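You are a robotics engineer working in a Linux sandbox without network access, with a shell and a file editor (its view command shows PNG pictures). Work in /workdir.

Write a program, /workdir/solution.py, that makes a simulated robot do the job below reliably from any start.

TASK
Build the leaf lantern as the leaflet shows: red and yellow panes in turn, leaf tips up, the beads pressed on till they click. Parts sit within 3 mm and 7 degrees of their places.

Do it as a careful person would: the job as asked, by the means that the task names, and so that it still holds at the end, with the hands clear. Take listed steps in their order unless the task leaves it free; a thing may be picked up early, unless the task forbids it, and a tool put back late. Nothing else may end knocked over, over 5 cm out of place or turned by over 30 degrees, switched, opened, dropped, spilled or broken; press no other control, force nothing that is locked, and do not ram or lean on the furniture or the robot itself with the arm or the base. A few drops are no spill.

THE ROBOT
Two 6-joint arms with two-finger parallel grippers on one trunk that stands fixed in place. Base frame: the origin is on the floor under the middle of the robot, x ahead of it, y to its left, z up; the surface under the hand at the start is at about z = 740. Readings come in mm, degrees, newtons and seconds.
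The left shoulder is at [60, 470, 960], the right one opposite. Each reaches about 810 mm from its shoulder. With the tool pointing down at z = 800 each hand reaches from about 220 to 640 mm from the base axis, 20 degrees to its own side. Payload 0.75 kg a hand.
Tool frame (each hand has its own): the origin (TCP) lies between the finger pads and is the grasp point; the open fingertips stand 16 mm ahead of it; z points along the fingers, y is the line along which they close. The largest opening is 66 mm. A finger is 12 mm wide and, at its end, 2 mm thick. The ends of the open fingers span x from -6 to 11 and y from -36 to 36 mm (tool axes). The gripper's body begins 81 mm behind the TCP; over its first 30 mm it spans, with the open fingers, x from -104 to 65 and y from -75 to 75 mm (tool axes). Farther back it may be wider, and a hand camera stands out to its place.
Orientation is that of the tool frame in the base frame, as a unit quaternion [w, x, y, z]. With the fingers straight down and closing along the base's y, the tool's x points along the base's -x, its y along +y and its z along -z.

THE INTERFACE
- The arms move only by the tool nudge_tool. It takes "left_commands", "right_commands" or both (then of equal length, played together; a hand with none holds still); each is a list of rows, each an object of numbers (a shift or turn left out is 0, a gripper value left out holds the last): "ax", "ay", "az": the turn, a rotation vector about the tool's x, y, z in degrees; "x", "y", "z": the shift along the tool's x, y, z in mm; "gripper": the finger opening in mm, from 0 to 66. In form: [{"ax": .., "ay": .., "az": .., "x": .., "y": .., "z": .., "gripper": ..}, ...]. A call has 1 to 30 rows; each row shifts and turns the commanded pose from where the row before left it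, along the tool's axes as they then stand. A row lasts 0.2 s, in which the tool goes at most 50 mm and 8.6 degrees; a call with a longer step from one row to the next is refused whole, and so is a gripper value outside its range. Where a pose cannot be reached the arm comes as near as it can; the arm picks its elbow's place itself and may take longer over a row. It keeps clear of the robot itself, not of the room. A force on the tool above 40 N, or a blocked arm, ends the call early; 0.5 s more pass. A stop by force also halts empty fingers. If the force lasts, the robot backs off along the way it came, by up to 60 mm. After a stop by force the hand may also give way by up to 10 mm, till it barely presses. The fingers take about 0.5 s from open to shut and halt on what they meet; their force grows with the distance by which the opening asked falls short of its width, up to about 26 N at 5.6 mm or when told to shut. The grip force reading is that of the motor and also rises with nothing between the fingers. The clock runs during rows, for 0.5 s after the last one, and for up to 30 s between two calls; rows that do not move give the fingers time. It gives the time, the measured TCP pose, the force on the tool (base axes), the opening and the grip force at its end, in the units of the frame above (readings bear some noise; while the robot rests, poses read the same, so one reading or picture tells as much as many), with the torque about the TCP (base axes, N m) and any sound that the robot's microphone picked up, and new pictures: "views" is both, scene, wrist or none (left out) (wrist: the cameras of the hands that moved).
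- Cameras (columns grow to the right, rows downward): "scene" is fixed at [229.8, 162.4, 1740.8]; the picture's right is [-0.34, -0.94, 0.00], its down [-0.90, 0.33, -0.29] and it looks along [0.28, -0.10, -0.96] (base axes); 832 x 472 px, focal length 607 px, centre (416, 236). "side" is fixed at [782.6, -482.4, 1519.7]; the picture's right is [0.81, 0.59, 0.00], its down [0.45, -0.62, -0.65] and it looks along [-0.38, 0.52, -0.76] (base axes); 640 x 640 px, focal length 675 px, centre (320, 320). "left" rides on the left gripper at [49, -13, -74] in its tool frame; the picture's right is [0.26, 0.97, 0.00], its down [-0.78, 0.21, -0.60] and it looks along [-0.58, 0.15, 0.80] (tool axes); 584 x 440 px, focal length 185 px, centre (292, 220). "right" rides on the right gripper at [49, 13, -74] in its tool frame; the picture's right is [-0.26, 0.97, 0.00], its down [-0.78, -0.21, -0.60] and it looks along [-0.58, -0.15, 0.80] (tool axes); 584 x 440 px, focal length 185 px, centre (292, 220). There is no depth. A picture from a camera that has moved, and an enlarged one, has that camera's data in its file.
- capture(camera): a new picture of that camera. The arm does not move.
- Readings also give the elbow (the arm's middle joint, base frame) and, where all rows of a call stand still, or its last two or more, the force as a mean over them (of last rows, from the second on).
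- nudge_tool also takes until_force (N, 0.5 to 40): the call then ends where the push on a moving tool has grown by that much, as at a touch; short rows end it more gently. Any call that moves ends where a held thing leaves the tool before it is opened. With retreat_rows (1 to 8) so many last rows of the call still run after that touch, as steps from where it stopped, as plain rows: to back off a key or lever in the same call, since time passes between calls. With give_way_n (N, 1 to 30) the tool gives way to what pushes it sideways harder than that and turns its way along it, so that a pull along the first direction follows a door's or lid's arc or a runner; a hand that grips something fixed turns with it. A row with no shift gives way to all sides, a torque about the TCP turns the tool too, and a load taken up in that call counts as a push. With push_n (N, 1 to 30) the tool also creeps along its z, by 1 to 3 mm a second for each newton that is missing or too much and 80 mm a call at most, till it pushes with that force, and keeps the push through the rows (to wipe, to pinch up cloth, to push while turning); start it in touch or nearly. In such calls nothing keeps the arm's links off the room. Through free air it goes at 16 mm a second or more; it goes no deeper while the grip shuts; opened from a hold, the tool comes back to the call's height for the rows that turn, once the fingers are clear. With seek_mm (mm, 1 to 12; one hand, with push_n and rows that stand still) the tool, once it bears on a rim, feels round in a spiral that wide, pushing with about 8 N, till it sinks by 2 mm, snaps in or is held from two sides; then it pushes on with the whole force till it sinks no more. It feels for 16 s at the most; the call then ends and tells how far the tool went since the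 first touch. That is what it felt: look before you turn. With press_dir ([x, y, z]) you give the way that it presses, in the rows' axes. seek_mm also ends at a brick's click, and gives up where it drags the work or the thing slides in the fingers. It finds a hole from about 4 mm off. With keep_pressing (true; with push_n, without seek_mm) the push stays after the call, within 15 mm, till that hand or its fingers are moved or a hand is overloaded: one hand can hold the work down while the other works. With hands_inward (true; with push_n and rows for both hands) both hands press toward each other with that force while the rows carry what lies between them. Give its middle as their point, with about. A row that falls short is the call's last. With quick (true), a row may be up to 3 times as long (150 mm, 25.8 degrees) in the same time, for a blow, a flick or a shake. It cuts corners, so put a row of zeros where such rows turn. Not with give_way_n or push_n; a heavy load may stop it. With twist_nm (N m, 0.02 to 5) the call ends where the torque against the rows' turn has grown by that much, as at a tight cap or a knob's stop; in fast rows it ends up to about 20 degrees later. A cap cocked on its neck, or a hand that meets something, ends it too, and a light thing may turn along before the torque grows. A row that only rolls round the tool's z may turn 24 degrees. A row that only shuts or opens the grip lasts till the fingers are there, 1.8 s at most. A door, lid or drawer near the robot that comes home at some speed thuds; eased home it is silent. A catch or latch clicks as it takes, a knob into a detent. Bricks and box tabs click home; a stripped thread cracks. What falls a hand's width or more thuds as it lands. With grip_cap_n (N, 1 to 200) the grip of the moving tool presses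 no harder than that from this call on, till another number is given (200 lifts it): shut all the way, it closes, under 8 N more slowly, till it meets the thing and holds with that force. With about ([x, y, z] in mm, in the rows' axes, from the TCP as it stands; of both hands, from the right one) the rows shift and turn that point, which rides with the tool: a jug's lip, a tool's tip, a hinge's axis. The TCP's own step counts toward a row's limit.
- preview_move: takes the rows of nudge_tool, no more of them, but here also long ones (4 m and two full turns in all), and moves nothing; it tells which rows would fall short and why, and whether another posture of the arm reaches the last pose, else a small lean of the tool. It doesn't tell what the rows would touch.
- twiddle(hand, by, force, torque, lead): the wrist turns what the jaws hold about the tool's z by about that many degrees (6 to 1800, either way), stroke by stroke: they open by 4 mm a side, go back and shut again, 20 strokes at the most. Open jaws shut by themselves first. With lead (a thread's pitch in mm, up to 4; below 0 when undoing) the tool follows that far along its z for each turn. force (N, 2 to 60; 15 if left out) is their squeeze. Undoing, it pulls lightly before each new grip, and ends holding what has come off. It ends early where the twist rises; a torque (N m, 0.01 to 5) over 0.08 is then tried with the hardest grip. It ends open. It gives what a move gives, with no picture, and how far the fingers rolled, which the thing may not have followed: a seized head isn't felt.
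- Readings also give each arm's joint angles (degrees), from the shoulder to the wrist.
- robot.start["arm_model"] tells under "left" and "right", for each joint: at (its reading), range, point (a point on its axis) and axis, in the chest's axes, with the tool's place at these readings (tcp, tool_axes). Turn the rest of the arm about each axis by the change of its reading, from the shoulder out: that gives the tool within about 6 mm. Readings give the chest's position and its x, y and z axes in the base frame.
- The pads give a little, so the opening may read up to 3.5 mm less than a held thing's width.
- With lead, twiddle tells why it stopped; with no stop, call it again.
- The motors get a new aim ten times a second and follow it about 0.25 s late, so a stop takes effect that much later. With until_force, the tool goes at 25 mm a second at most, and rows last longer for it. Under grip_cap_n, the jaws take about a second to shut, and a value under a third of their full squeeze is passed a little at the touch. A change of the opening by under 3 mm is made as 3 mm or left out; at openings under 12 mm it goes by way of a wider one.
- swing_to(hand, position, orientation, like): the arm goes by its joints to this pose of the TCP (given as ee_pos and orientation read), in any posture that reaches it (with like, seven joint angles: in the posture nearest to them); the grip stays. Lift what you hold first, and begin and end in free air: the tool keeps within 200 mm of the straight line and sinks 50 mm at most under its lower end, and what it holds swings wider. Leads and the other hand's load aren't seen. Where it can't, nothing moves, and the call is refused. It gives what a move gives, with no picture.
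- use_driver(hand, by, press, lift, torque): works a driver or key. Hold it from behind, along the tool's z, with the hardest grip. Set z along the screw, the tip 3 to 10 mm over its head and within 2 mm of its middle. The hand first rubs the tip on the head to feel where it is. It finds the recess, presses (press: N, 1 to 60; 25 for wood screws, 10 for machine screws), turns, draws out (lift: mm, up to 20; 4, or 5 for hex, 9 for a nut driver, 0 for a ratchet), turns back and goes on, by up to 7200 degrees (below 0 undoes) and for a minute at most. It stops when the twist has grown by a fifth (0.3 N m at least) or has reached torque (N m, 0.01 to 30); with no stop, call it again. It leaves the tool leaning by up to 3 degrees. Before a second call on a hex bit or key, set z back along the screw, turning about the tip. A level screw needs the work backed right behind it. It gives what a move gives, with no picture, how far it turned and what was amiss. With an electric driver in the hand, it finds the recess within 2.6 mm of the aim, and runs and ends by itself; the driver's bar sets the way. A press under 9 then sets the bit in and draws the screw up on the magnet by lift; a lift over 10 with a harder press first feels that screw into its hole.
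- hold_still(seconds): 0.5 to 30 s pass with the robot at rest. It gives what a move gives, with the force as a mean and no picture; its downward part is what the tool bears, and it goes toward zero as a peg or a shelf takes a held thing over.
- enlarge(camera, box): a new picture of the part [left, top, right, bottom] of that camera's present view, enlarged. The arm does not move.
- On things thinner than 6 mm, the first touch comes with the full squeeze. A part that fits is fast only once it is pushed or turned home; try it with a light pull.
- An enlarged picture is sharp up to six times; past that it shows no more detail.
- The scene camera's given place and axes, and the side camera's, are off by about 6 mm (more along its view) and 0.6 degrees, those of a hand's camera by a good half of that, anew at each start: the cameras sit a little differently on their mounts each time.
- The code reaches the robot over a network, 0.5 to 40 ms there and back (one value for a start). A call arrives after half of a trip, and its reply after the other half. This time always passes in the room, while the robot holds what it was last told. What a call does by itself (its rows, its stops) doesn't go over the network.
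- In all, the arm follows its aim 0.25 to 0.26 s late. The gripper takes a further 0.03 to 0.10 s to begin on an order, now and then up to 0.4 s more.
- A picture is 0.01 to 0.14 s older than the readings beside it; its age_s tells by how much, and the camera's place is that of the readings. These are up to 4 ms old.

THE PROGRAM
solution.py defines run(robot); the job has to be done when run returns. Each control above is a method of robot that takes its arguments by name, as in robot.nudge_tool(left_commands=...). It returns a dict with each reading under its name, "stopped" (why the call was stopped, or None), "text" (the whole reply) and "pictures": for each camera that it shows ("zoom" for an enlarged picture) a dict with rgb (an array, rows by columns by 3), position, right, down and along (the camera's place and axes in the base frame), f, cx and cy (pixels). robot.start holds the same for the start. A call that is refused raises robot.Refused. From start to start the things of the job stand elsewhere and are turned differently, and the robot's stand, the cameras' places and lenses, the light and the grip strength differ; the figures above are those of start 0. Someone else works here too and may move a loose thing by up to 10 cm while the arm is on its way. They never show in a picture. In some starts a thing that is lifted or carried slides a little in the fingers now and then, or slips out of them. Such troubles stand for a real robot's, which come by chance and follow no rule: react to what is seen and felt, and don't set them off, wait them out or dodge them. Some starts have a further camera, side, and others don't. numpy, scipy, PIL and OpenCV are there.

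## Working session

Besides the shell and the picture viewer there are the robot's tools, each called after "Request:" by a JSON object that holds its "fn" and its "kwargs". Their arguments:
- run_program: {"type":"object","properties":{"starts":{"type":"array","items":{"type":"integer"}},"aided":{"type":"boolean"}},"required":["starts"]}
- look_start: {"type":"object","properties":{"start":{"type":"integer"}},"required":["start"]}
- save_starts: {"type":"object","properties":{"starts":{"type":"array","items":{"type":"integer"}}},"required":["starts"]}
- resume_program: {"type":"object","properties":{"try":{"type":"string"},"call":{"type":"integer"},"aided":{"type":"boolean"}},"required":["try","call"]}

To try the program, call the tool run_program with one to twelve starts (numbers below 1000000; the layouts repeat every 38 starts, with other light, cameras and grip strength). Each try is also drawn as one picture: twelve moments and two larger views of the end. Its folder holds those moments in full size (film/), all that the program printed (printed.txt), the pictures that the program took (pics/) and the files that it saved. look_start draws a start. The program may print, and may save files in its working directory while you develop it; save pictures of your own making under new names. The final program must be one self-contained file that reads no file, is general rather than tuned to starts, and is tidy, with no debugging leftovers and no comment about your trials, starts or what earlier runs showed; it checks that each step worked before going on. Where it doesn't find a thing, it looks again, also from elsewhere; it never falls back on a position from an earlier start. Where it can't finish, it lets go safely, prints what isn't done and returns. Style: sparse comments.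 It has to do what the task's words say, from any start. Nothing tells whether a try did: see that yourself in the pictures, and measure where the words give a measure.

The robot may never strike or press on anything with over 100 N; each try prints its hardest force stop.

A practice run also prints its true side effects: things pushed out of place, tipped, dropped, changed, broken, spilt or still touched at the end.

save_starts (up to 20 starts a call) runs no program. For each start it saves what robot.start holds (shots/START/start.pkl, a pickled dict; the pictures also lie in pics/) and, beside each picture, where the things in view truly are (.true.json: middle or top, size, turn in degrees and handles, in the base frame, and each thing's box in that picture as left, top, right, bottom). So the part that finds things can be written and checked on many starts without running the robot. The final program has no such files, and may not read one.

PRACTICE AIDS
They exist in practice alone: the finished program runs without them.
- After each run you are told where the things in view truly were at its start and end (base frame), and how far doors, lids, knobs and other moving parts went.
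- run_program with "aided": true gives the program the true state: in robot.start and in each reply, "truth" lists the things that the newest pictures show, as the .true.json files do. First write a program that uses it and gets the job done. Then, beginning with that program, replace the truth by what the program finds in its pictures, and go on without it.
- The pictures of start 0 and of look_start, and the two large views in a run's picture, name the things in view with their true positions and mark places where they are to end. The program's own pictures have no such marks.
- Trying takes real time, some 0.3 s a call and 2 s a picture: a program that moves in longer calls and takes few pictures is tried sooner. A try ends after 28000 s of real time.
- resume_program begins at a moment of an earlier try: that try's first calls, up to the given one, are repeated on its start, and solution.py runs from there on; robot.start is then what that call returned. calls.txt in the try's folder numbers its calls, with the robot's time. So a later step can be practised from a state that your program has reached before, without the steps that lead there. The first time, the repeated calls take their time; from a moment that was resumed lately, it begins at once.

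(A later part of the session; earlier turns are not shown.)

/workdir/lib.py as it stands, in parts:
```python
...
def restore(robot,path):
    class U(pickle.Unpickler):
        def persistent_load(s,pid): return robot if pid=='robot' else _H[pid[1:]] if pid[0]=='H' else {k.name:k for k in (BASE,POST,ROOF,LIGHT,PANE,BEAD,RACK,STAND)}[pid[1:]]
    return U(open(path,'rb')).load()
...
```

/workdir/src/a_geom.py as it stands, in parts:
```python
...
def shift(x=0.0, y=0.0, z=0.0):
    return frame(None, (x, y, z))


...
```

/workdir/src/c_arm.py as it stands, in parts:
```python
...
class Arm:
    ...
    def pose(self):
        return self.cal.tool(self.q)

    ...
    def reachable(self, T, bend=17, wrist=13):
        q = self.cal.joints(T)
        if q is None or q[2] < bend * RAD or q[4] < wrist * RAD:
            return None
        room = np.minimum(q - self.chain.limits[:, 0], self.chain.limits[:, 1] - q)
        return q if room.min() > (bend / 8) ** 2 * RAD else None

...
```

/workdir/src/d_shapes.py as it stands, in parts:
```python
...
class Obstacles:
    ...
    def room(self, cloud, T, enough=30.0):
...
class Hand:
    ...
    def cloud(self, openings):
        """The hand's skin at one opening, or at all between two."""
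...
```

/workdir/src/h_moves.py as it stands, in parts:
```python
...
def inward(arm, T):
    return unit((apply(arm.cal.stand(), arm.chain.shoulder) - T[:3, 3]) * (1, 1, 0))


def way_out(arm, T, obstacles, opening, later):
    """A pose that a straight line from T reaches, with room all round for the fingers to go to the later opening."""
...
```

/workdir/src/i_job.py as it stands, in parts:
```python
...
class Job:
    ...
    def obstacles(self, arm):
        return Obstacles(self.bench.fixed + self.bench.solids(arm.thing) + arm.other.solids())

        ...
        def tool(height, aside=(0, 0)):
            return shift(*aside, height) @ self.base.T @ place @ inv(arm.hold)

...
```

```bash
cd /workdir; cp -r src src_bak5; cat sub.py; awk '/^bead 2 from/{f=1} f' runs/028_start55/log.txt | grep -v '#\|   T ' | cut -c1-170 | head -60; grep -h -B3 -A12 'base is not where' runs/02[3-7]*/log.txt | grep -v '#\|   T \|cand' | cut -c1-150 | head -50
```

```text
def sub(f,a,b,n=1):
    p='/workdir/src/'+f; s=open(p).read(); assert s.count(a)==n,(f,s.count(a),a); open(p,'w').write(s.replace(a,b))
def between(f,a,b,new):
    """replace from the start of a up to (not including) b"""
    p='/workdir/src/'+f; s=open(p).read(); assert s.count(a)==1,(f,s.count(a),a); i=s.index(a); j=s.index(b,i) if b else len(s); open(p,'w').write(s[:i]+new+s[j:])
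bead 2 from [ 514.15 -109.81   -0.  ] 4.7 [('take', 'r', ((0, 0, 7.9), 0, 45), 0), ('fit', 'r', ((0, 0, 7.9), 0, 45), 0)]
  examine [ 514.23 -109.8     7.9 ] 0 0.69 0.5
bead 2 from [ 514.23 -109.8     0.  ] 4.7 [('take', 'r', ((0, 0, 7.9), 0, 45), 0), ('fit', 'r', ((0, 0, 7.9), 0, 45), 0)]
  locate bead [-0.23  0.22 -0.06 -0.27 -0.25  0.66] 0.6 176 True
  locate bead [ 0.09 -0.39 -0.07 -0.23 -0.23  0.63] 0.63 176 None
  grip right 14.0 0.53 [-0.03 -0.42 -0.08 -0.06 -0.09 -0.11]
  draw [-0.6   0.29 -9.34  0.    0.32 -0.07] 0
  draw [ 0.02  0.49 -3.61  0.12  0.12 -0.09] 0
  draw [-0.13 -0.18  1.89  0.09 -0.02 -0.15] 0
  hold bead [ 0.   -0.14  0.9  -0.07 -0.71  0.17] 0.67 0.67 75 2
bead 2 from [ 514.6  -110.32   16.68] 2.2 [('fit', 'r', ((0, 0, 7.9), 0, 45), 1)]
  TROUBLE the right hand finds no way there
checkpoint 959 trouble cpu 121 {'swi': (2, 0.62), 'nud': (569, 2.14), 'cap': (204, 0.61), 'enl': (184, 0.53)}
bead 2 from [ 514.6  -110.32   16.68] 4.2 [('fit', 'r', ((0, 0, 7.9), 0, 45), 1)]
  TROUBLE the right hand finds no way there
checkpoint 959 trouble cpu 121 {'swi': (2, 0.62), 'nud': (569, 2.14), 'cap': (204, 0.61), 'enl': (184, 0.53)}
bead 2 from [ 514.6  -110.32   16.68] 7.9 [('rest', 'r', ((0, 0, 7.9), 0, 45), 1), ('take', 'l', ((0, 0, 7.9), 0, 0), 0), ('fit', 'l', ((0, 0, 7.9), 0, 0), 0)]
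  TROUBLE the right hand finds no way there
checkpoint 959 trouble cpu 122 {'swi': (2, 0.62), 'nud': (569, 2.14), 'cap': (204, 0.61), 'enl': (184, 0.53)}
bead 2 from [ 514.6  -110.32   16.68] 9.9 [('rest', 'r', ((0, 0, 7.9), 0, 45), 1), ('take', 'l', ((0, 0, 7.9), 0, 0), 0), ('fit', 'l', ((0, 0, 7.9), 0, 0), 0)]
  TROUBLE the right hand finds no way there
checkpoint 959 trouble cpu 123 {'swi': (2, 0.62), 'nud': (569, 2.14), 'cap': (204, 0.61), 'enl': (184, 0.53)}
bead 2 from [ 514.6  -110.32   16.68] 10.2 [('fit', 'r', ((0, 0, 7.9), 0, 45), 1)]
  TROUBLE the right hand finds no way there
checkpoint 959 trouble cpu 124 {'swi': (2, 0.62), 'nud': (569, 2.14), 'cap': (204, 0.61), 'enl': (184, 0.53)}
bead 2 from [ 514.6  -110.32   16.68] 15.9 [('rest', 'r', ((0, 0, 7.9), 0, 45), 1), ('take', 'l', ((0, 0, 7.9), 0, 0), 0), ('fit', 'l', ((0, 0, 7.9), 0, 0), 0)]
  TROUBLE the right hand finds no way there
checkpoint 959 trouble cpu 124 {'swi': (2, 0.62), 'nud': (569, 2.14), 'cap': (204, 0.61), 'enl': (184, 0.53)}
bead 2 from [ 514.6  -110.32   16.68] 20.2 [('fit', 'r', ((0, 0, 7.9), 0, 45), 1)]
  TROUBLE the right hand finds no way there
checkpoint 959 trouble cpu 125 {'swi': (2, 0.62), 'nud': (569, 2.14), 'cap': (204, 0.61), 'enl': (184, 0.53)}
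bead 2 from [ 514.6  -110.32   16.68] 25.9 [('rest', 'r', ((0, 0, 7.9), 0, 45), 1), ('take', 'l', ((0, 0, 7.9), 0, 0), 0), ('fit', 'l', ((0, 0, 7.9), 0, 0), 0)]
  TROUBLE the right hand finds no way there
checkpoint 959 trouble cpu 126 {'swi': (2, 0.62), 'nud': (569, 2.14), 'cap': (204, 0.61), 'enl': (184, 0.53)}
bead 2 from [ 514.6  -110.32   16.68] 34.2 [('fit', 'r', ((0, 0, 7.9), 0, 45), 1)]
  TROUBLE the right hand finds no way there
checkpoint 959 trouble cpu 127 {'swi': (2, 0.62), 'nud': (569, 2.14), 'cap': (204, 0.61), 'enl': (184, 0.53)}
bead 2 from [ 514.6  -110.32   16.68] 39.9 [('rest', 'r', ((0, 0, 7.9), 0, 45), 1), ('take', 'l', ((0, 0, 7.9), 0, 0), 0), ('fit', 'l', ((0, 0, 7.9), 0, 0), 0)]
  TROUBLE the right hand finds no way there
checkpoint 959 trouble cpu 128 {'swi': (2, 0.62), 'nud': (569, 2.14), 'cap': (204, 0.61), 'enl': (184, 0.53)}
  hold bead [-0.17 -0.14  0.37 -0.01  0.05  0.08] 0.69 0.72 74 2
bead 2 from [ 514.42 -109.12   -0.  ] 7.1 [('take', 'r', ((0, 0, 7.9), 0, 0), 0), ('rest', 'r', ((0, 0, 7.9), 0, 0), 0), ('take', 'l', ((0, 0, 7.9), 0, 0), 0), ('fit', 'l
  examine [ 513.65 -108.31    7.9 ] 0 0.7 0.5
bead 2 from [ 513.65 -108.31    0.  ] 7.1 [('take', 'r', ((0, 0, 7.9), 0, 0), 0), ('rest', 'r', ((0, 0, 7.9), 0, 0), 0), ('take', 'l', ((0, 0, 7.9), 0, 0), 0), ('fit', 'l
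  locate bead [-0.    0.15  0.02  0.31 -0.35  0.07] 0.58 212 True
  locate bead [ 0.1  -0.01  0.02  0.25 -0.37  0.03] 0.55 212 True
  grip right 14.3 1.07 [-0.25  0.04 -1.08  0.32  0.32 -0.04]
  draw [-0.33  0.04 -9.02  0.01  0.25  0.01] 0
  draw [-0.89 -0.97 -3.81 -0.28  0.37  0.08] 0
  draw [0.3  0.64 4.92 0.2  0.05 0.05] 0
  hold bead [-1.89 -0.25 -2.11 -0.01 -0.   -0.08] 0.57 0.57 75 2
bead 2 from [ 515.16 -106.11   21.93] 5.9 [('rest', 'r', ((0, 0, 7.9), 0, 0), 1), ('take', 'l', ((0, 0, 7.9), 0, 0), 0), ('fit', 'l', ((0, 0, 7.9), 0, 0), 0)]
  hold bead [ 0.12 -0.04 -0.36  0.01 -1.03  0.04] 0.57 0.57 83 2
bead 2 from [323.04  10.97   0.  ] 0.8 [('take', 'l', ((0, 0, 7.9), 0, 0), 0), ('fit', 'l', ((0, 0, 7.9), 0, 0), 0)]
  examine [322.21  10.46   7.9 ] 0 0.62 0.51
bead 2 from [322.21  10.46   0.  ] 0.8 [('take', 'l', ((0, 0, 7.9), 0, 0), 0), ('fit', 'l', ((0, 0, 7.9), 0, 0), 0)]
  locate bead [-0.06 -0.09  0.02 -0.32 -0.37  1.01] 0.58 212 True
  locate bead [ 0.21  0.01  0.01 -0.19 -0.45 -0.6 ] 0.48 212 True
  grip left 14.3 0.68 [-0.65  0.04 -0.52  0.16 -0.3  -0.1 ]
  draw [ 0.63 -1.   -7.13 -0.3  -0.17  0.  ] 0
  probe [-1.21 -0.21  3.48  0.18  0.1   0.2 ] [-0.6  1.8  1.5]
  lantern [-0.13 -0.22 -0.01  0.   -0.    0.39] 0.11 76 True
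  TROUBLE the base is not where it was
checkpoint 657 trouble cpu 62 {'swi': (2, 0.51), 'nud': (393, 1.57), 'cap': (139, 0.57), 'enl': (123, 0.5)}
  search base ['base']
--
  probe [ 2.37 -1.51 16.17 -0.97 -0.89 -0.09] [ 4.9 -6.7  8.4]
  lantern [ 0.45  0.04 -0.01 -0.    0.   -0.26] 0.13 109 True
  TROUBLE the base is not where it was
checkpoint 619 trouble cpu 64 {'swi': (2, 0.53), 'nud': (359, 1.75), 'cap': (137, 0.57), 'enl': (121, 0.51)}
  search base ['base']
--
  seen [-6.04 -5.63 14.56 -0.1  -0.05  3.02]
  lantern [-0.19  0.   -0.02 -0.   -0.    0.11] 0.04 125 True
  TROUBLE the base is not where it was
checkpoint 649 trouble cpu 66 {'swi': (2, 0.48), 'nud': (398, 1.7), 'cap': (140, 0.61), 'enl': (109, 0.55)}
  search base ['base']
--
  mat? [ -6.09   4.66 -13.55   1.63   2.05   0.03] 1139.5174313565649
  lantern [ 8.94 -7.66 -0.   -0.    0.   -0.34] 0.19 163 False
  TROUBLE the base is not where it was
checkpoint 212 trouble cpu 22 {'swi': (2, 0.42), 'nud': (128, 2.15), 'cap': (49, 0.85), 'enl': (33, 0.62)}
  search base []
post 1 from [256.04 449.26 181.26] 1.1 [('fit', 'l', ((0, 0, 85), 30, 15), 1)]
  lantern [-0.04  0.04 -0.07  0.   -0.   -0.04] 0.93 179 True
  hold post [ 0.13 -0.09 -0.32  0.21 -0.07  0.03] 0.74 0.75 94 2
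--
tea light 0 from [322.73 124.67  15.2 ] 0.6 [('fit', 'l', ((0, 0, 13), 0, 0), 1)]
  lantern [-0.1   0.15  0.   -0.   -0.    0.11] 0.05 96 True
  TROUBLE the base is not where it was
checkpoint 56 trouble cpu 12 {'swi': (2, 0.46), 'nud': (30, 2.49), 'cap': (20, 1.16), 'enl': (4, 0.56)}
  search base ['bead']
tea light 0 from [277.76 440.47 246.73] 0.6 [('fit', 'l', ((0, 0, 13), 0, 0), 1)]
  lantern [ 0.36  0.22  0.04  0.    0.   -0.19] 0.93 99 True
  hold tea light [ 0.01 -0.06 -0.26 -0.04  0.04 -0.05] 0.76 0.75 67 2
--
  MAT SLID [ 29.49 -29.7    0.09  -0.    -0.     5.93]
  lantern [ 0.03 -0.    0.   -0.    0.    0.01] 0.0 108 True
  TROUBLE the base is not where it was
checkpoint 95 trouble cpu 22 {'swi': (3, 0.79), 'nud': (50, 1.98), 'cap': (29, 0.73), 'enl': (13, 0.53)}
  !! None stops so far: 1
  !! None stops so far: 1
  !! None stops so far: 1
  !! None stops so far: 1
  search base []
post 5 from [259.03 448.32 181.36] 14.5 [('offer', 'l', ((0, 0, 85), 30, 15), 1), ('take', 'r', ((0, 0, 32), 30, 90), 0), ('offer', 'r', ((0, 0, 32), 
--
  !! None stops so far: 6, the hardest at 52 N
  lantern [0.01 0.1  0.01 0.   0.   0.01] 0.01 167 True
  TROUBLE the base is not where it was
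```

```bash
cd /workdir; cat > t35.py <<'E'
from lib import *
j=restore(None,'runs/028_start55/ck_0959.pkl')
a=j.arms[1]; ob=j.obstacles(a); w=a.width
print(a.pose[:3,3],np.degrees(a.q), room(a,a.pose,ob,w,40))
A=way_out(a,a.pose,ob,w,w); print(A[:3,3],room(a,A,ob,w,40), a.reachable(A,3,2))
for up,back in ((35,0),(70,0),(0,70),(110,0),(60,90),(170,0),(0,150),(240,0)):
    for pull in range(0,240,30):
        T=shift(*up*EZ+pull*inward(a,A))@A@shift(z=-back); q=a.reachable(T)
        if q is not None: break
    print(up,back,pull,q is not None and [round(room(a,a.cal.tool(x),ob,w,40)) for x in np.linspace(a.reachable(A,3,2),q,12)])
for t in j.bench.things:
    r=Obstacles(t.solids).room(a.hand.cloud(w),A,60)
    if r<50: print(t.kind.name,t.T[:3,3],round(r))
E
python3 t35.py
```

```text
[ 507.88 -106.05   35.64] [ 51.14  57.47  61.58 -49.91  66.52 107.53] 16.68581422090747
[ 507.88 -106.05   35.64] 16.68581422090747 [ 0.89  1.    1.07 -0.87  1.16  1.88]
35 0 0 [17, 19, 18, 16, 13, 13, 13, 13, 13, 13, 14, 14]
70 0 0 [17, 18, 13, 13, 13, 13, 13, 13, 13, 18, 18, 23]
0 70 0 [17, 15, 12, 10, 7, 7, 7, 7, 7, 7, 7, 7]
110 0 0 [17, 15, 12, 12, 12, 12, 18, 23, 27, 31, 40, 40]
60 90 0 [17, 13, 6, 5, 4, 4, 9, 15, 21, 30, 40, 40]
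170 0 0 [17, 12, 11, 11, 17, 25, 34, 40, 40, 40, 40, 40]
0 150 0 [17, 11, 5, 4, 3, 2, 3, 9, 18, 22, 24, 31]
240 0 0 [17, 11, 10, 18, 29, 40, 40, 40, 40, 40, 40, 40]
base [470.28  98.99  -0.  ] 37
post [470.2   36.99  17.  ] 20
post [416.55  68.05  17.  ] 47
roof [470.28  98.99 119.  ] 19
pane [497.07  52.46  29.  ] 24
pane [443.37  52.52  29.  ] 21
bead [ 514.6  -110.32   16.68] 0
bead [470.2   36.99 125.  ] 37
stand [449.83 -44.75   0.03] 23
stand [ 449.79 -129.76    0.04] 21
stand [555.35 -44.55   0.02] 30
stand [ 555.17 -129.78    0.03] 26
```

```bash
cd /workdir && ls && wc -l src/*.py && cat src/c_arm.py
```

```text
__pycache__
a.txt
b.txt
build.py
dev.py
e1.py
lib.py
log.txt
mont.py
pics
plot.py
runs
shots
show.py
sol_dev_keep.py
solution.py
src
src_bak1
src_bak2
src_bak3
src_bak4
src_bak5
start0
sub.py
summ.py
t1.py
t10.py
t11.py
t12.py
t13.py
t14.py
t15.py
t16.py
t17.py
t18.py
t19.py
t2.py
t20.py
t21.py
t22.py
t23.py
t24.py
t25.py
t26.py
t27.py
t28.py
t29.py
t3.py
t30.py
t31.py
t32.py
t33.py
t34.py
t35.py
t4.py
t5.py
t6.py
t7.py
t8.py
t9.py
t_fit.py
t_fr.py
t_g2.py
t_g3.py
t_g4.py
t_grid.py
t_hand.py
t_rect.py
    92 src/a_geom.py
   202 src/b_view.py
   467 src/c_arm.py
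   222 src/d_shapes.py
   138 src/e_sight.py
   149 src/f_bench.py
   224 src/g_plan.py
    84 src/h_moves.py
   619 src/i_job.py
    15 src/z_main.py
  2212 total


# ---------------------------------------------------------------- arms

JOINTS = [0, 1, 3, 4, 5, 6]
SURFACE = 745.0


class Trouble(Exception):
    """A step that did not work as meant."""


class Defeat(Exception):
    """The job can't be finished."""


class Lost(Trouble):
    def __init__(self, thing, how):
        super().__init__("the %s %s" % (thing.kind.name, how))
        self.thing = thing


def angle_about(axis, a, b):
    return math.atan2(axis @ np.cross(a, b), a @ b - (a @ axis) * (b @ axis))


class Chain:
    """An arm's kinematics as its motors see it, in the base frame."""

    def __init__(self, model, chest):
        self.axes = unit(np.array(model["axis"])[JOINTS])
        self.points = np.array(model["point"])[JOINTS] + chest
        self.limits = np.array(model["range"])[JOINTS] * RAD
        u, _, vt = np.linalg.svd(np.array(model["tool_axes"]).T)
        self.home = frame(u @ vt, np.array(model["tcp"]) + chest)
        self.home, self.axes, self.points = self.links(-np.array(model["at"])[JOINTS] * RAD)
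        self.shoulder, self.elbow, self.wrist = self.points[[1, 2, 4]]
        self.wrist_in_tool = apply(inv(self.home), self.wrist)

    def links(self, q):
        """The tool's pose, and each joint's axis and point."""
        R, p = np.eye(3), np.zeros(3)
        axes, points = np.empty((6, 3)), np.empty((6, 3))
        for i in range(6):
            axes[i], points[i] = R @ self.axes[i], R @ self.points[i] + p
            R = R @ rot(self.axes[i] * q[i])
            p = points[i] - R @ self.points[i]
        return frame(R, p) @ self.home, axes, points

    def fk(self, q):
        return self.links(q)[0]

    def jacobian(self, q):
        T, axes, points = self.links(q)
        return T, np.r_[np.cross(axes, T[:3, 3] - points).T, axes.T]

    def load(self, q):
        """Roughly the torque of gravity on each joint."""
        T, axes, points = self.links(q)
        centres = [(points[1] + points[2]) / 2, (points[2] + points[4]) / 2, points[4], apply(T, (-10, 0, -110))]
        carried = np.array([[0, 0, 0, 0], [1.5, 1, .5, 1], [0, 1, .5, 1], [0, 0, 0, 1], [0, 0, 0, 1], [0, 0, 0, 0]])
        lever = carried @ np.array(centres) - carried.sum(1)[:, None] * points
        return 0.00981 * (axes[:, 1] * lever[:, 0] - axes[:, 0] * lever[:, 1])

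    def ik(self, T):
        """Joint angles with the elbow up and the wrist bent down; None out of reach."""
        a = self.axes
        goal = apply(T, self.wrist_in_tool) - self.shoulder
        upper, fore = self.elbow - self.shoulder, self.wrist - self.elbow
        cos = (goal @ goal - upper @ upper - fore @ fore) / (2 * math.sqrt((upper @ upper) * (fore @ fore)))
        if abs(cos) > 1:
            return None
        q = np.zeros(6)
        q[0] = angle_about(a[0], np.cross(a[1], EZ), goal)
        q[2] = math.acos(cos) - angle_about(a[2], upper, fore)
        q[1] = angle_about(a[1], upper + rot(a[2] * q[2]) @ fore, rot(-a[0] * q[0]) @ goal)
        rest = (rot(a[0] * q[0]) @ rot(a[1] * (q[1] + q[2]))).T @ T[:3, :3] @ self.home[:3, :3].T
        aim = rest @ a[5]
        q[4] = math.acos(np.clip(aim @ a[5], -1, 1))
        q[3] = angle_about(a[3], rot(a[4] * q[4]) @ a[5], aim)
        q[5] = angle_about(a[5], a[4], (rot(a[3] * q[3]) @ rot(a[4] * q[4])).T @ rest @ a[4])
        return q


class Calibration:
    """Kalman filter from motor angles to the true pose over the mat.

    State: joint offsets 0:6, sag 6:12, stand 12:18, camera mount 18:24, link lengths 24:26, and joint
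    offsets that hold only near the last picture 26:32.
    """

    LOCAL = 0.09 * RAD

    def __init__(self, chain, mount):
        self.chain, self.mount = chain, mount
        self.x = np.zeros(32)
        self.x[14] = -SURFACE
        spread = np.r_[np.array([1, 1, 1, 3, 3, 3]) * RAD, np.array([0, .1, .15, .5, .5, 0]) * RAD,
                       15, 15, 8, np.array([.1, .1, 1]) * RAD, 3, 3, 3, [.35 * RAD] * 3, 1, 1, [self.LOCAL] * 6]
        self.P = np.diag(spread ** 2)
        self.seen_at = np.zeros(6)

    def nearness(self, q):
        return math.exp(-np.linalg.norm(q - self.seen_at) / (25 * RAD))

    def offsets(self, q):
        return self.x[:6] + self.x[6:12] * self.chain.load(q) + self.x[26:] * self.nearness(q)

    def stand(self):
        return frame(rot(self.x[15:18]), self.x[12:15])

    def stretch(self, points):
        return unit(points[[2, 4]] - points[[1, 2]])

    def tool(self, q):
        T, _, points = self.chain.links(q + self.offsets(q))
        T[:3, 3] += self.x[24:26] @ self.stretch(points)
        return self.stand() @ T

    def lens(self):
        return nudged(self.mount, self.x[18:24])

    def joints(self, T):
        T = inv(self.stand()) @ T
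        true = self.chain.ik(T)
        if true is None:
            return None
        true = self.chain.ik(shift(*-self.x[24:26] @ self.stretch(self.chain.links(true)[2])) @ T)
        if true is None:
            return None
        return true - self.offsets(true - self.offsets(true - self.x[:6]))

    def expect(self, q):
        """The camera's pose at q, its derivative by the state, and its covariance."""
        fade = np.r_[np.ones(26), [self.nearness(q)] * 6]
        self.x *= fade
        self.P = self.P * np.outer(fade, fade) + np.diag((1 - fade ** 2) * self.LOCAL ** 2)
        self.seen_at = q.copy()
        tool, stand = self.tool(q), self.stand()
        T = tool @ self.lens()
        _, axes, points = self.chain.links(q + self.offsets(q))
        axes, points = axes @ stand[:3, :3].T, apply(stand, points)
        J = np.r_[np.cross(axes, T[:3, 3] - points).T, axes.T]
        H = np.zeros((6, 32))
        H[:, :6], H[:, 6:12], H[:, 26:] = J, J * self.chain.load(q), J
        H[:, 12:18] = np.eye(6)
        H[:3, 15:18] = np.cross(np.eye(3), T[:3, 3] - stand[:3, 3]).T
        H[:3, 18:21] = H[3:, 21:24] = tool[:3, :3]
        H[:3, 24:26] = self.stretch(points).T
        return T, H, H @ self.P @ H.T + np.diag([.15 ** 2] * 3 + [(.05 * RAD) ** 2] * 3)

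    def loosen(self, at, shifts, degrees):
        """Allow for the mat having slid, and turned about a point."""
        root = np.zeros((32, 3))
        root[12, 0] = root[13, 1] = shifts
        root[12:18, 2] = np.r_[np.cross(EZ, self.x[12:15] - at), EZ] * degrees * RAD
        self.P = self.P + root @ root.T

    def learn(self, q, seen, cov, gate=60):
        for _ in range(3):
            T, H, S = self.expect(q)
            e, S = gap(T, seen), S + cov
            if _ == 0:
                before, self.surprise = self.x.copy(), e @ np.linalg.solve(S, e)
                if self.surprise > gate:
                    return False
            K = np.linalg.solve(S, H @ self.P).T
            self.x = before + K @ (e + H @ (self.x - before))
        self.P = self.P - K @ H @ self.P
        self.P = (self.P + self.P.T) / 2
        return True


class Bands:
    """Kalman filter for how far a command has to lead each joint to move it one way.

    State: four terms a joint 0:24 (a constant, its load, and its friction without and with load), and a shift
    of the whole command 24:27.
    """

    LOADS = np.array([1, 13, 6, 1.5, 1.5, 1])
    SPREAD = np.outer([.08, .3, .15, .08, .12, .08], [1, 1, .7, .7]).ravel() * RAD
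    NOISE = np.array([.12, .15, .14, .3, .2, .3]) * RAD

    def __init__(self, chain):
        self.chain = chain
        self.x = np.r_[0, 0, .14, 0, -.15, -.45, .6, .5, .1, 0, .3, 0, 0, 0, .12, 0, -.05, 0, .24, 0, 0, 0, .14, 0, 0, 0, 0] * RAD
        self.P = np.diag(np.r_[self.SPREAD, 1, 1, 1] ** 2)

    def restart(self):
        self.x[24:], self.P = 0, block_diag(self.P[:24, :24], np.eye(3))

    def terms(self, q, way):
        load, way = self.chain.load(q) / self.LOADS, way * np.ones(6)
        own = np.c_[np.ones(6), load, way, way * np.abs(load)]
        return np.c_[(np.eye(6)[:, :, None] * own).reshape(6, 24), np.linalg.pinv(self.chain.jacobian(q)[1])[:, :3]]

    def lead(self, q, way):
        return self.terms(q, way) @ self.x

    def learn(self, q, way, lead, moved):
        H = self.terms(q, way)[moved]
        self.P += np.diag(np.r_[self.SPREAD * 0.03, 0.1, 0.1, 0.1] ** 2)
        S = H @ self.P @ H.T + np.diag(self.NOISE[moved] ** 2) + H[:, 24:] @ H[:, 24:].T / 16
        gain, limit = np.linalg.solve(S, H @ self.P).T, 3 * np.sqrt(np.diag(S))
        self.x += gain @ np.clip(lead[moved] - H @ self.x, -limit, limit)
        self.P -= gain @ H @ self.P
        self.P = (self.P + self.P.T) / 2


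class Ears:
    """Whether a click was heard lately, and how many beads are on, going by their clicks and pops."""

    def __init__(self):
        self.clicked, self.beads_on = False, 0

    def listen(self, reply):
        heard = " ".join(line for line in reply["text"].splitlines() if line.startswith("heard"))
        clicks = heard.count("snap") + heard.count("click")
        self.clicked |= clicks > 0
        self.beads_on = max(0, self.beads_on + clicks - heard.count("pop"))
        return reply


class Arm:
    """One arm. Poses are true poses over the mat; commands allow for each joint's dead band."""

    STIFFNESS = np.array([43, 265, 227, 78, 37, 10.4]) * 1000

    def __init__(self, robot, side, ears):
        self.robot, self.side, self.ears, self.other = robot, side, ears, None
        self.chain = Chain(robot.start["arm_model"][side], np.array(robot.start["chest position"]))
        self.read(robot.start)
        self.cal = Calibration(self.chain, inv(self.chain.fk(self.q)) @ View(robot.start["pictures"][side]).told)
        self.command = self.q.copy()
        self.bands, self.hand = Bands(self.chain), Hand(side)
        self.opening = self.width
        self.locks, self.tone = 0, np.array([0, 0, 4.6])
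        self.thing = self.hold = self.grasp = self.held_width = None
        self.parked = False

    def read(self, reply):
        w, x, y, z = reply[self.side + "_orientation"]
        self.q = np.array(reply[self.side + "_joint angles"])[JOINTS] * RAD
        self.refine(frame(Rotation.from_quat([x, y, z, w]).as_matrix(), reply[self.side + "_ee_pos"]), 0.04, 0.04)
        self.width = reply[self.side + "_gripper_width"]
        self.force = np.array(reply.get(self.side + "_mean force", reply[self.side + "_contact_force"]))

    def refine(self, told, turn_noise, joint_noise):
        T, J = self.chain.jacobian(self.q)
        w = 1 / np.r_[[0.06] * 3, [turn_noise * RAD] * 3]
        A = np.r_[J * w[:, None], np.eye(6) / (joint_noise * RAD)]
        self.q = self.q + np.linalg.lstsq(A, np.r_[gap(T, told) * w, np.zeros(6)], rcond=None)[0]

    def take_in(self, reply):
        self.read(reply)
        self.other.read(reply)
        self.ears.listen(reply)
        ODD(reply)  # dev
        return not reply["stopped"] and "out of reach" not in reply["text"]

    @property
    def pose(self):
        return self.cal.tool(self.q)

    def held(self, slack):
        return self.grasp._replace(pose=inv(self.hold), slack=slack)

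    def forearm(self, q):
        wrist, elbow = apply(self.cal.stand(), self.chain.links(q)[2][[4, 2]])
        along = unit(elbow - wrist)
        across = unit(np.cross(along, EZ))
        return frame(np.c_[across, np.cross(along, across), along], wrist)

    def solids(self, q=None):
        q = self.q if q is None else q
        return self.hand.solids(self.cal.tool(q), self.width) + [(FOREARM.solids[0], self.forearm(q))]

    def trunk(self):
        return [(solid, self.cal.stand()) for solid in TRUNK]

    def rest(self):
        """Tell the motors to stay where they are, which also makes their command known."""
        self.bands.restart()
        self.command = self.q + self.bands.lead(self.q, 0)
        T = self.chain.fk(self.command)
        x, y, z, w = Rotation.from_matrix(T[:3, :3]).as_quat()
        try:
            self.take_in(self.robot.swing_to(hand=self.side, position=T[:3, 3].tolist(), orientation=[w, x, y, z]))
        except self.robot.Refused:
            self.command = self.q.copy()

    def send(self, commands, pause=0, grip=None, **options):
        """Play joint commands, one a row."""
        T, rows = self.chain.fk(self.command), []
        for self.command in commands:
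            d = gap(T, self.chain.fk(self.command))
            n = int(max(np.linalg.norm(d[:3]) / 48, np.linalg.norm(d[3:]) / (8.3 * RAD))) + 1
            for _ in range(n):
                step = np.r_[d[:3] @ T[:3, :3], d[3:] @ T[:3, :3] / RAD] / n
                rows.append(dict(zip(("x", "y", "z", "ax", "ay", "az"), map(float, step))))
                T = nudged(T, d / n)
        rows += [{} for _ in range(pause)]
        if grip is not None:
            rows[0]["gripper"] = self.opening = float(grip)
        for i in range(0, len(rows), 30):
            if not self.take_in(self.robot.nudge_tool(**{self.side + "_commands": rows[i:i + 30]}, **options)):
                self.rest()
                return False
        return True

    def follow(self, path, free=True, **options):
        """Go through joint angles, leading each joint by its dead band; in free air, learn those bands."""
        commands, anchor, way, run = [], self.q.copy(), np.zeros(6), np.zeros(6)
        for q in path:
            moves = np.abs(q - anchor) > 0.04 * RAD
            run = np.where(moves & (np.sign(q - anchor) != way), 0, run) + moves * np.abs(q - anchor)
            way, anchor = np.where(moves, np.sign(q - anchor), way), np.where(moves, q, anchor)
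            commands.append(anchor + self.bands.lead(q, way))
        q0, c0 = self.q.copy(), self.command.copy()  # dev
        done = self.send(commands, **options)
        MOVES.append((self.side, free, len(path), options.get('pause', 0), q0, c0, anchor, way, run, commands[-1], self.q.copy(), self.chain.load(anchor), self.jacobian(self.pose[:3, 3]), self.robot.n))  # dev
        if done and free and np.linalg.norm(gap(self.chain.fk(anchor), self.chain.fk(self.q))[:3]) > 18:
            P('  SHORT', gap(self.chain.fk(anchor), self.chain.fk(self.q)) / DEG)  # dev
            self.rest()
            return False
        if done and free:
            strayed = (way == 0) & (np.abs(self.q - anchor) > 0.4 * RAD)
            way = np.where(strayed, np.sign(self.q - anchor), way)
            self.bands.learn(anchor, way, self.command - self.q, strayed | (run > 0.15 * RAD))
        return done

    def reachable(self, T, bend=17, wrist=13):
        q = self.cal.joints(T)
        if q is None or q[2] < bend * RAD or q[4] < wrist * RAD:
            return None
        room = np.minimum(q - self.chain.limits[:, 0], self.chain.limits[:, 1] - q)
        return q if room.min() > (bend / 8) ** 2 * RAD else None

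    @staticmethod
    def fractions(rows):
        n = int(rows * 1.25 + 1.5)
        speed = np.minimum(1, np.minimum(np.arange(n) + 1, n - np.arange(n) - 0.5) / max(1, min(3, n / 3)))
        return np.cumsum(speed) / speed.sum()

    def straight(self, A, B, step=25):
        """Joint angles along a straight line; None if it leaves the arm's reach."""
        d = gap(A, B)
        rows = max(np.linalg.norm(d[:3]) / step, np.linalg.norm(d[3:]) / (5 * RAD))
        path = [self.reachable(nudged(A, d * s), 6, 4) for s in np.r_[0, self.fractions(rows)]]
        if all(q is not None for q in path) and np.abs(np.diff(path, axis=0)).max() < 40 * RAD:
            return path[1:]

    def curved(self, a, b):
        """Joint angles evenly from a to b."""
        along = [self.chain.fk(a + (b - a) * s) for s in np.linspace(0, 1, 6)]
        d = np.array([gap(A, B) for A, B in zip(along, along[1:])])
        rows = max(np.linalg.norm(d[:, :3], axis=1).sum() / 36, np.linalg.norm(d[:, 3:], axis=1).sum() / (7 * RAD),
                   np.abs(b - a).max() / (9 * RAD))
        return [a + (b - a) * s for s in self.fractions(rows)]

    def line(self, T, step=25, **options):
        path = self.straight(self.pose, T, step)
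        if path is None:
            raise Trouble("no straight way for the %s arm" % self.side)
        return self.follow(path, **options)

    def jacobian(self, point):
        _, axes, points = self.chain.links(self.q + self.cal.offsets(self.q))
        return np.r_[np.cross(axes, apply(inv(self.cal.stand()), point) - points).T, axes.T]

    def settle(self, T, tip=(0, 0, 0), tol=(0.6, 1.5, 0.8), tries=6):
        """Bring the tool's point tip to where pose T has it; tol is level and upright mm, and degrees."""
        weight = 1 / np.r_[tol[0], tol[0], tol[1], [tol[2] * RAD] * 3]
        at, boost = shift(*tip), 1
        for n in range(tries + 1):
            now = self.pose @ at
            e = gap(now, T @ at) * weight
            off = max(np.linalg.norm(e[:2]), abs(e[2]), np.linalg.norm(e[3:]))
            if off < 1 + 0.08 * n or n == tries:
                return off
            J = self.jacobian(now[:3, 3]) * weight[:, None]
            best = None
            for used in map(np.array, itertools.product((False, True), repeat=6)):
                dq, A = np.zeros(6), J[:, used]
                dq[used] = np.linalg.solve(A.T @ A + np.eye(used.sum()) / (3 * RAD) ** 2, A.T @ e)
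                cost = np.sum((J @ dq - e) ** 2) + np.sum((A * 0.05 * RAD) ** 2) + 0.01 * used.sum()
                if best is None or cost < best[0]:
                    best = cost, dq
            before = self.q
            self.follow([before + best[1] * boost], pause=1)
            boost = min(boost + 0.7, 3) if np.linalg.norm(J @ (self.q - before)) < 0.3 * off else 1

    def press(self, q, point, force, rows=2):
        """With the joints at q and about to go down, bear on a point with a force through their springs."""
        J = self.jacobian(point)
        way = np.clip(np.linalg.lstsq(J, np.r_[-EZ, 0, 0, 0], rcond=None)[0] / (0.05 * RAD), -1, 1)
        goal = q + J[:3].T @ force / self.STIFFNESS + self.bands.lead(q, 0.6 * way)
        return self.send([self.command + (goal - self.command) * (i + 1) / rows for i in range(rows)], pause=2)

    def grip(self, opening, **options):
        self.send([], pause=2, grip=opening, **options)
        return self.width

    def picture(self, pic):
        view = View(pic)
        self.refine(view.told @ inv(self.cal.mount), 0.01, 0.5)
        view.q, view.T = self.q, self.pose @ self.cal.lens()
        view.mask(self.hand.seen_solids(self.pose, self.width + (1 if self.thing else 0)))
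        return view

    def capture(self):
        """A picture; a second one after a pause if the first is at odds with the readings."""
        for first in (True, False):
            view = self.picture(self.ears.listen(self.robot.capture(camera=self.side))["pictures"][self.side])
            view.balance(self.tone)
            view.locked, self.tone = self.true_up(view), view.tone
            if not first or view.locked is not False:
                break
            self.send([], pause=2)
        view.T = self.pose @ self.cal.lens()
        return view

    def enlarge(self, view, pts, margin=8):
        """An enlarged picture of these points, or None if view doesn't hold them or that gains little."""
        px = view.project(pts[view.local(pts)[:, 2] > 5])
        if not len(px):
            return None
        low = np.maximum(px.min(0) - margin, 0).astype(int)
        high = np.minimum(px.max(0) + margin, view.size - 1).astype(int) + 1
        if (high - low).min() < 12 or ((high - low) / view.size).max() > 0.7:
            return None
        reply = self.ears.listen(self.robot.enlarge(camera=self.side, box=np.r_[low, high].tolist()))
        zoom = self.picture(reply["pictures"]["zoom"])
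        px = np.stack(np.meshgrid(*np.linspace(10, zoom.size - 10, 30).T), -1)
        same = view.colours(view.project(apply(view.T, zoom.rays(px))))
        zoom.tone = view.tone + np.median(tones(zoom.colours(px)) - tones(same), (0, 1))
        return zoom

    def true_up(self, view):
        """Learn from the mat's grid in a picture where the arm truly is. None if it isn't seen, False if it is at odds."""
        self.cal.loosen(self.pose[:3, 3], 0.03, 0.005)
        guess, _, S = self.cal.expect(view.q)
        spread = np.sqrt(np.diag(S))
        sure = spread[:3].max() < 1.5 and spread[3:].max() < 0.6 * RAD
        for lost in (False, True)[not sure:]:
            found = grid_pose(view, guess, lost)
            if found is not None and self.cal.learn(view.q, *found):
                self.locks += 1
                return True
        if found is None or not sure:
            return None
        slid = copy.deepcopy(self.cal)
        slid.loosen(guess[:3, 3], 10, 1.5)
        P('  mat?', gap(guess, found[0]) / DEG, self.cal.surprise)  # dev
        if not slid.learn(view.q, *found, gate=25):
            return False
        self.other.cal.x[12:18] += slid.x[12:18] - self.cal.x[12:18]
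        self.other.cal.loosen(guess[:3, 3], 0.5, 0.15)
        P('  MAT SLID', (slid.x[12:18] - self.cal.x[12:18]) / DEG)  # dev
        self.cal = slid
        return True


def pointing(p, yaw=0.0, tilt=0.0):
    """The tool at p, fingers down, then tilted so that they point toward the heading yaw."""
    return upright(p, yaw) @ frame(np.diag([-1.0, 1, -1])) @ turn(EY, -tilt)
```

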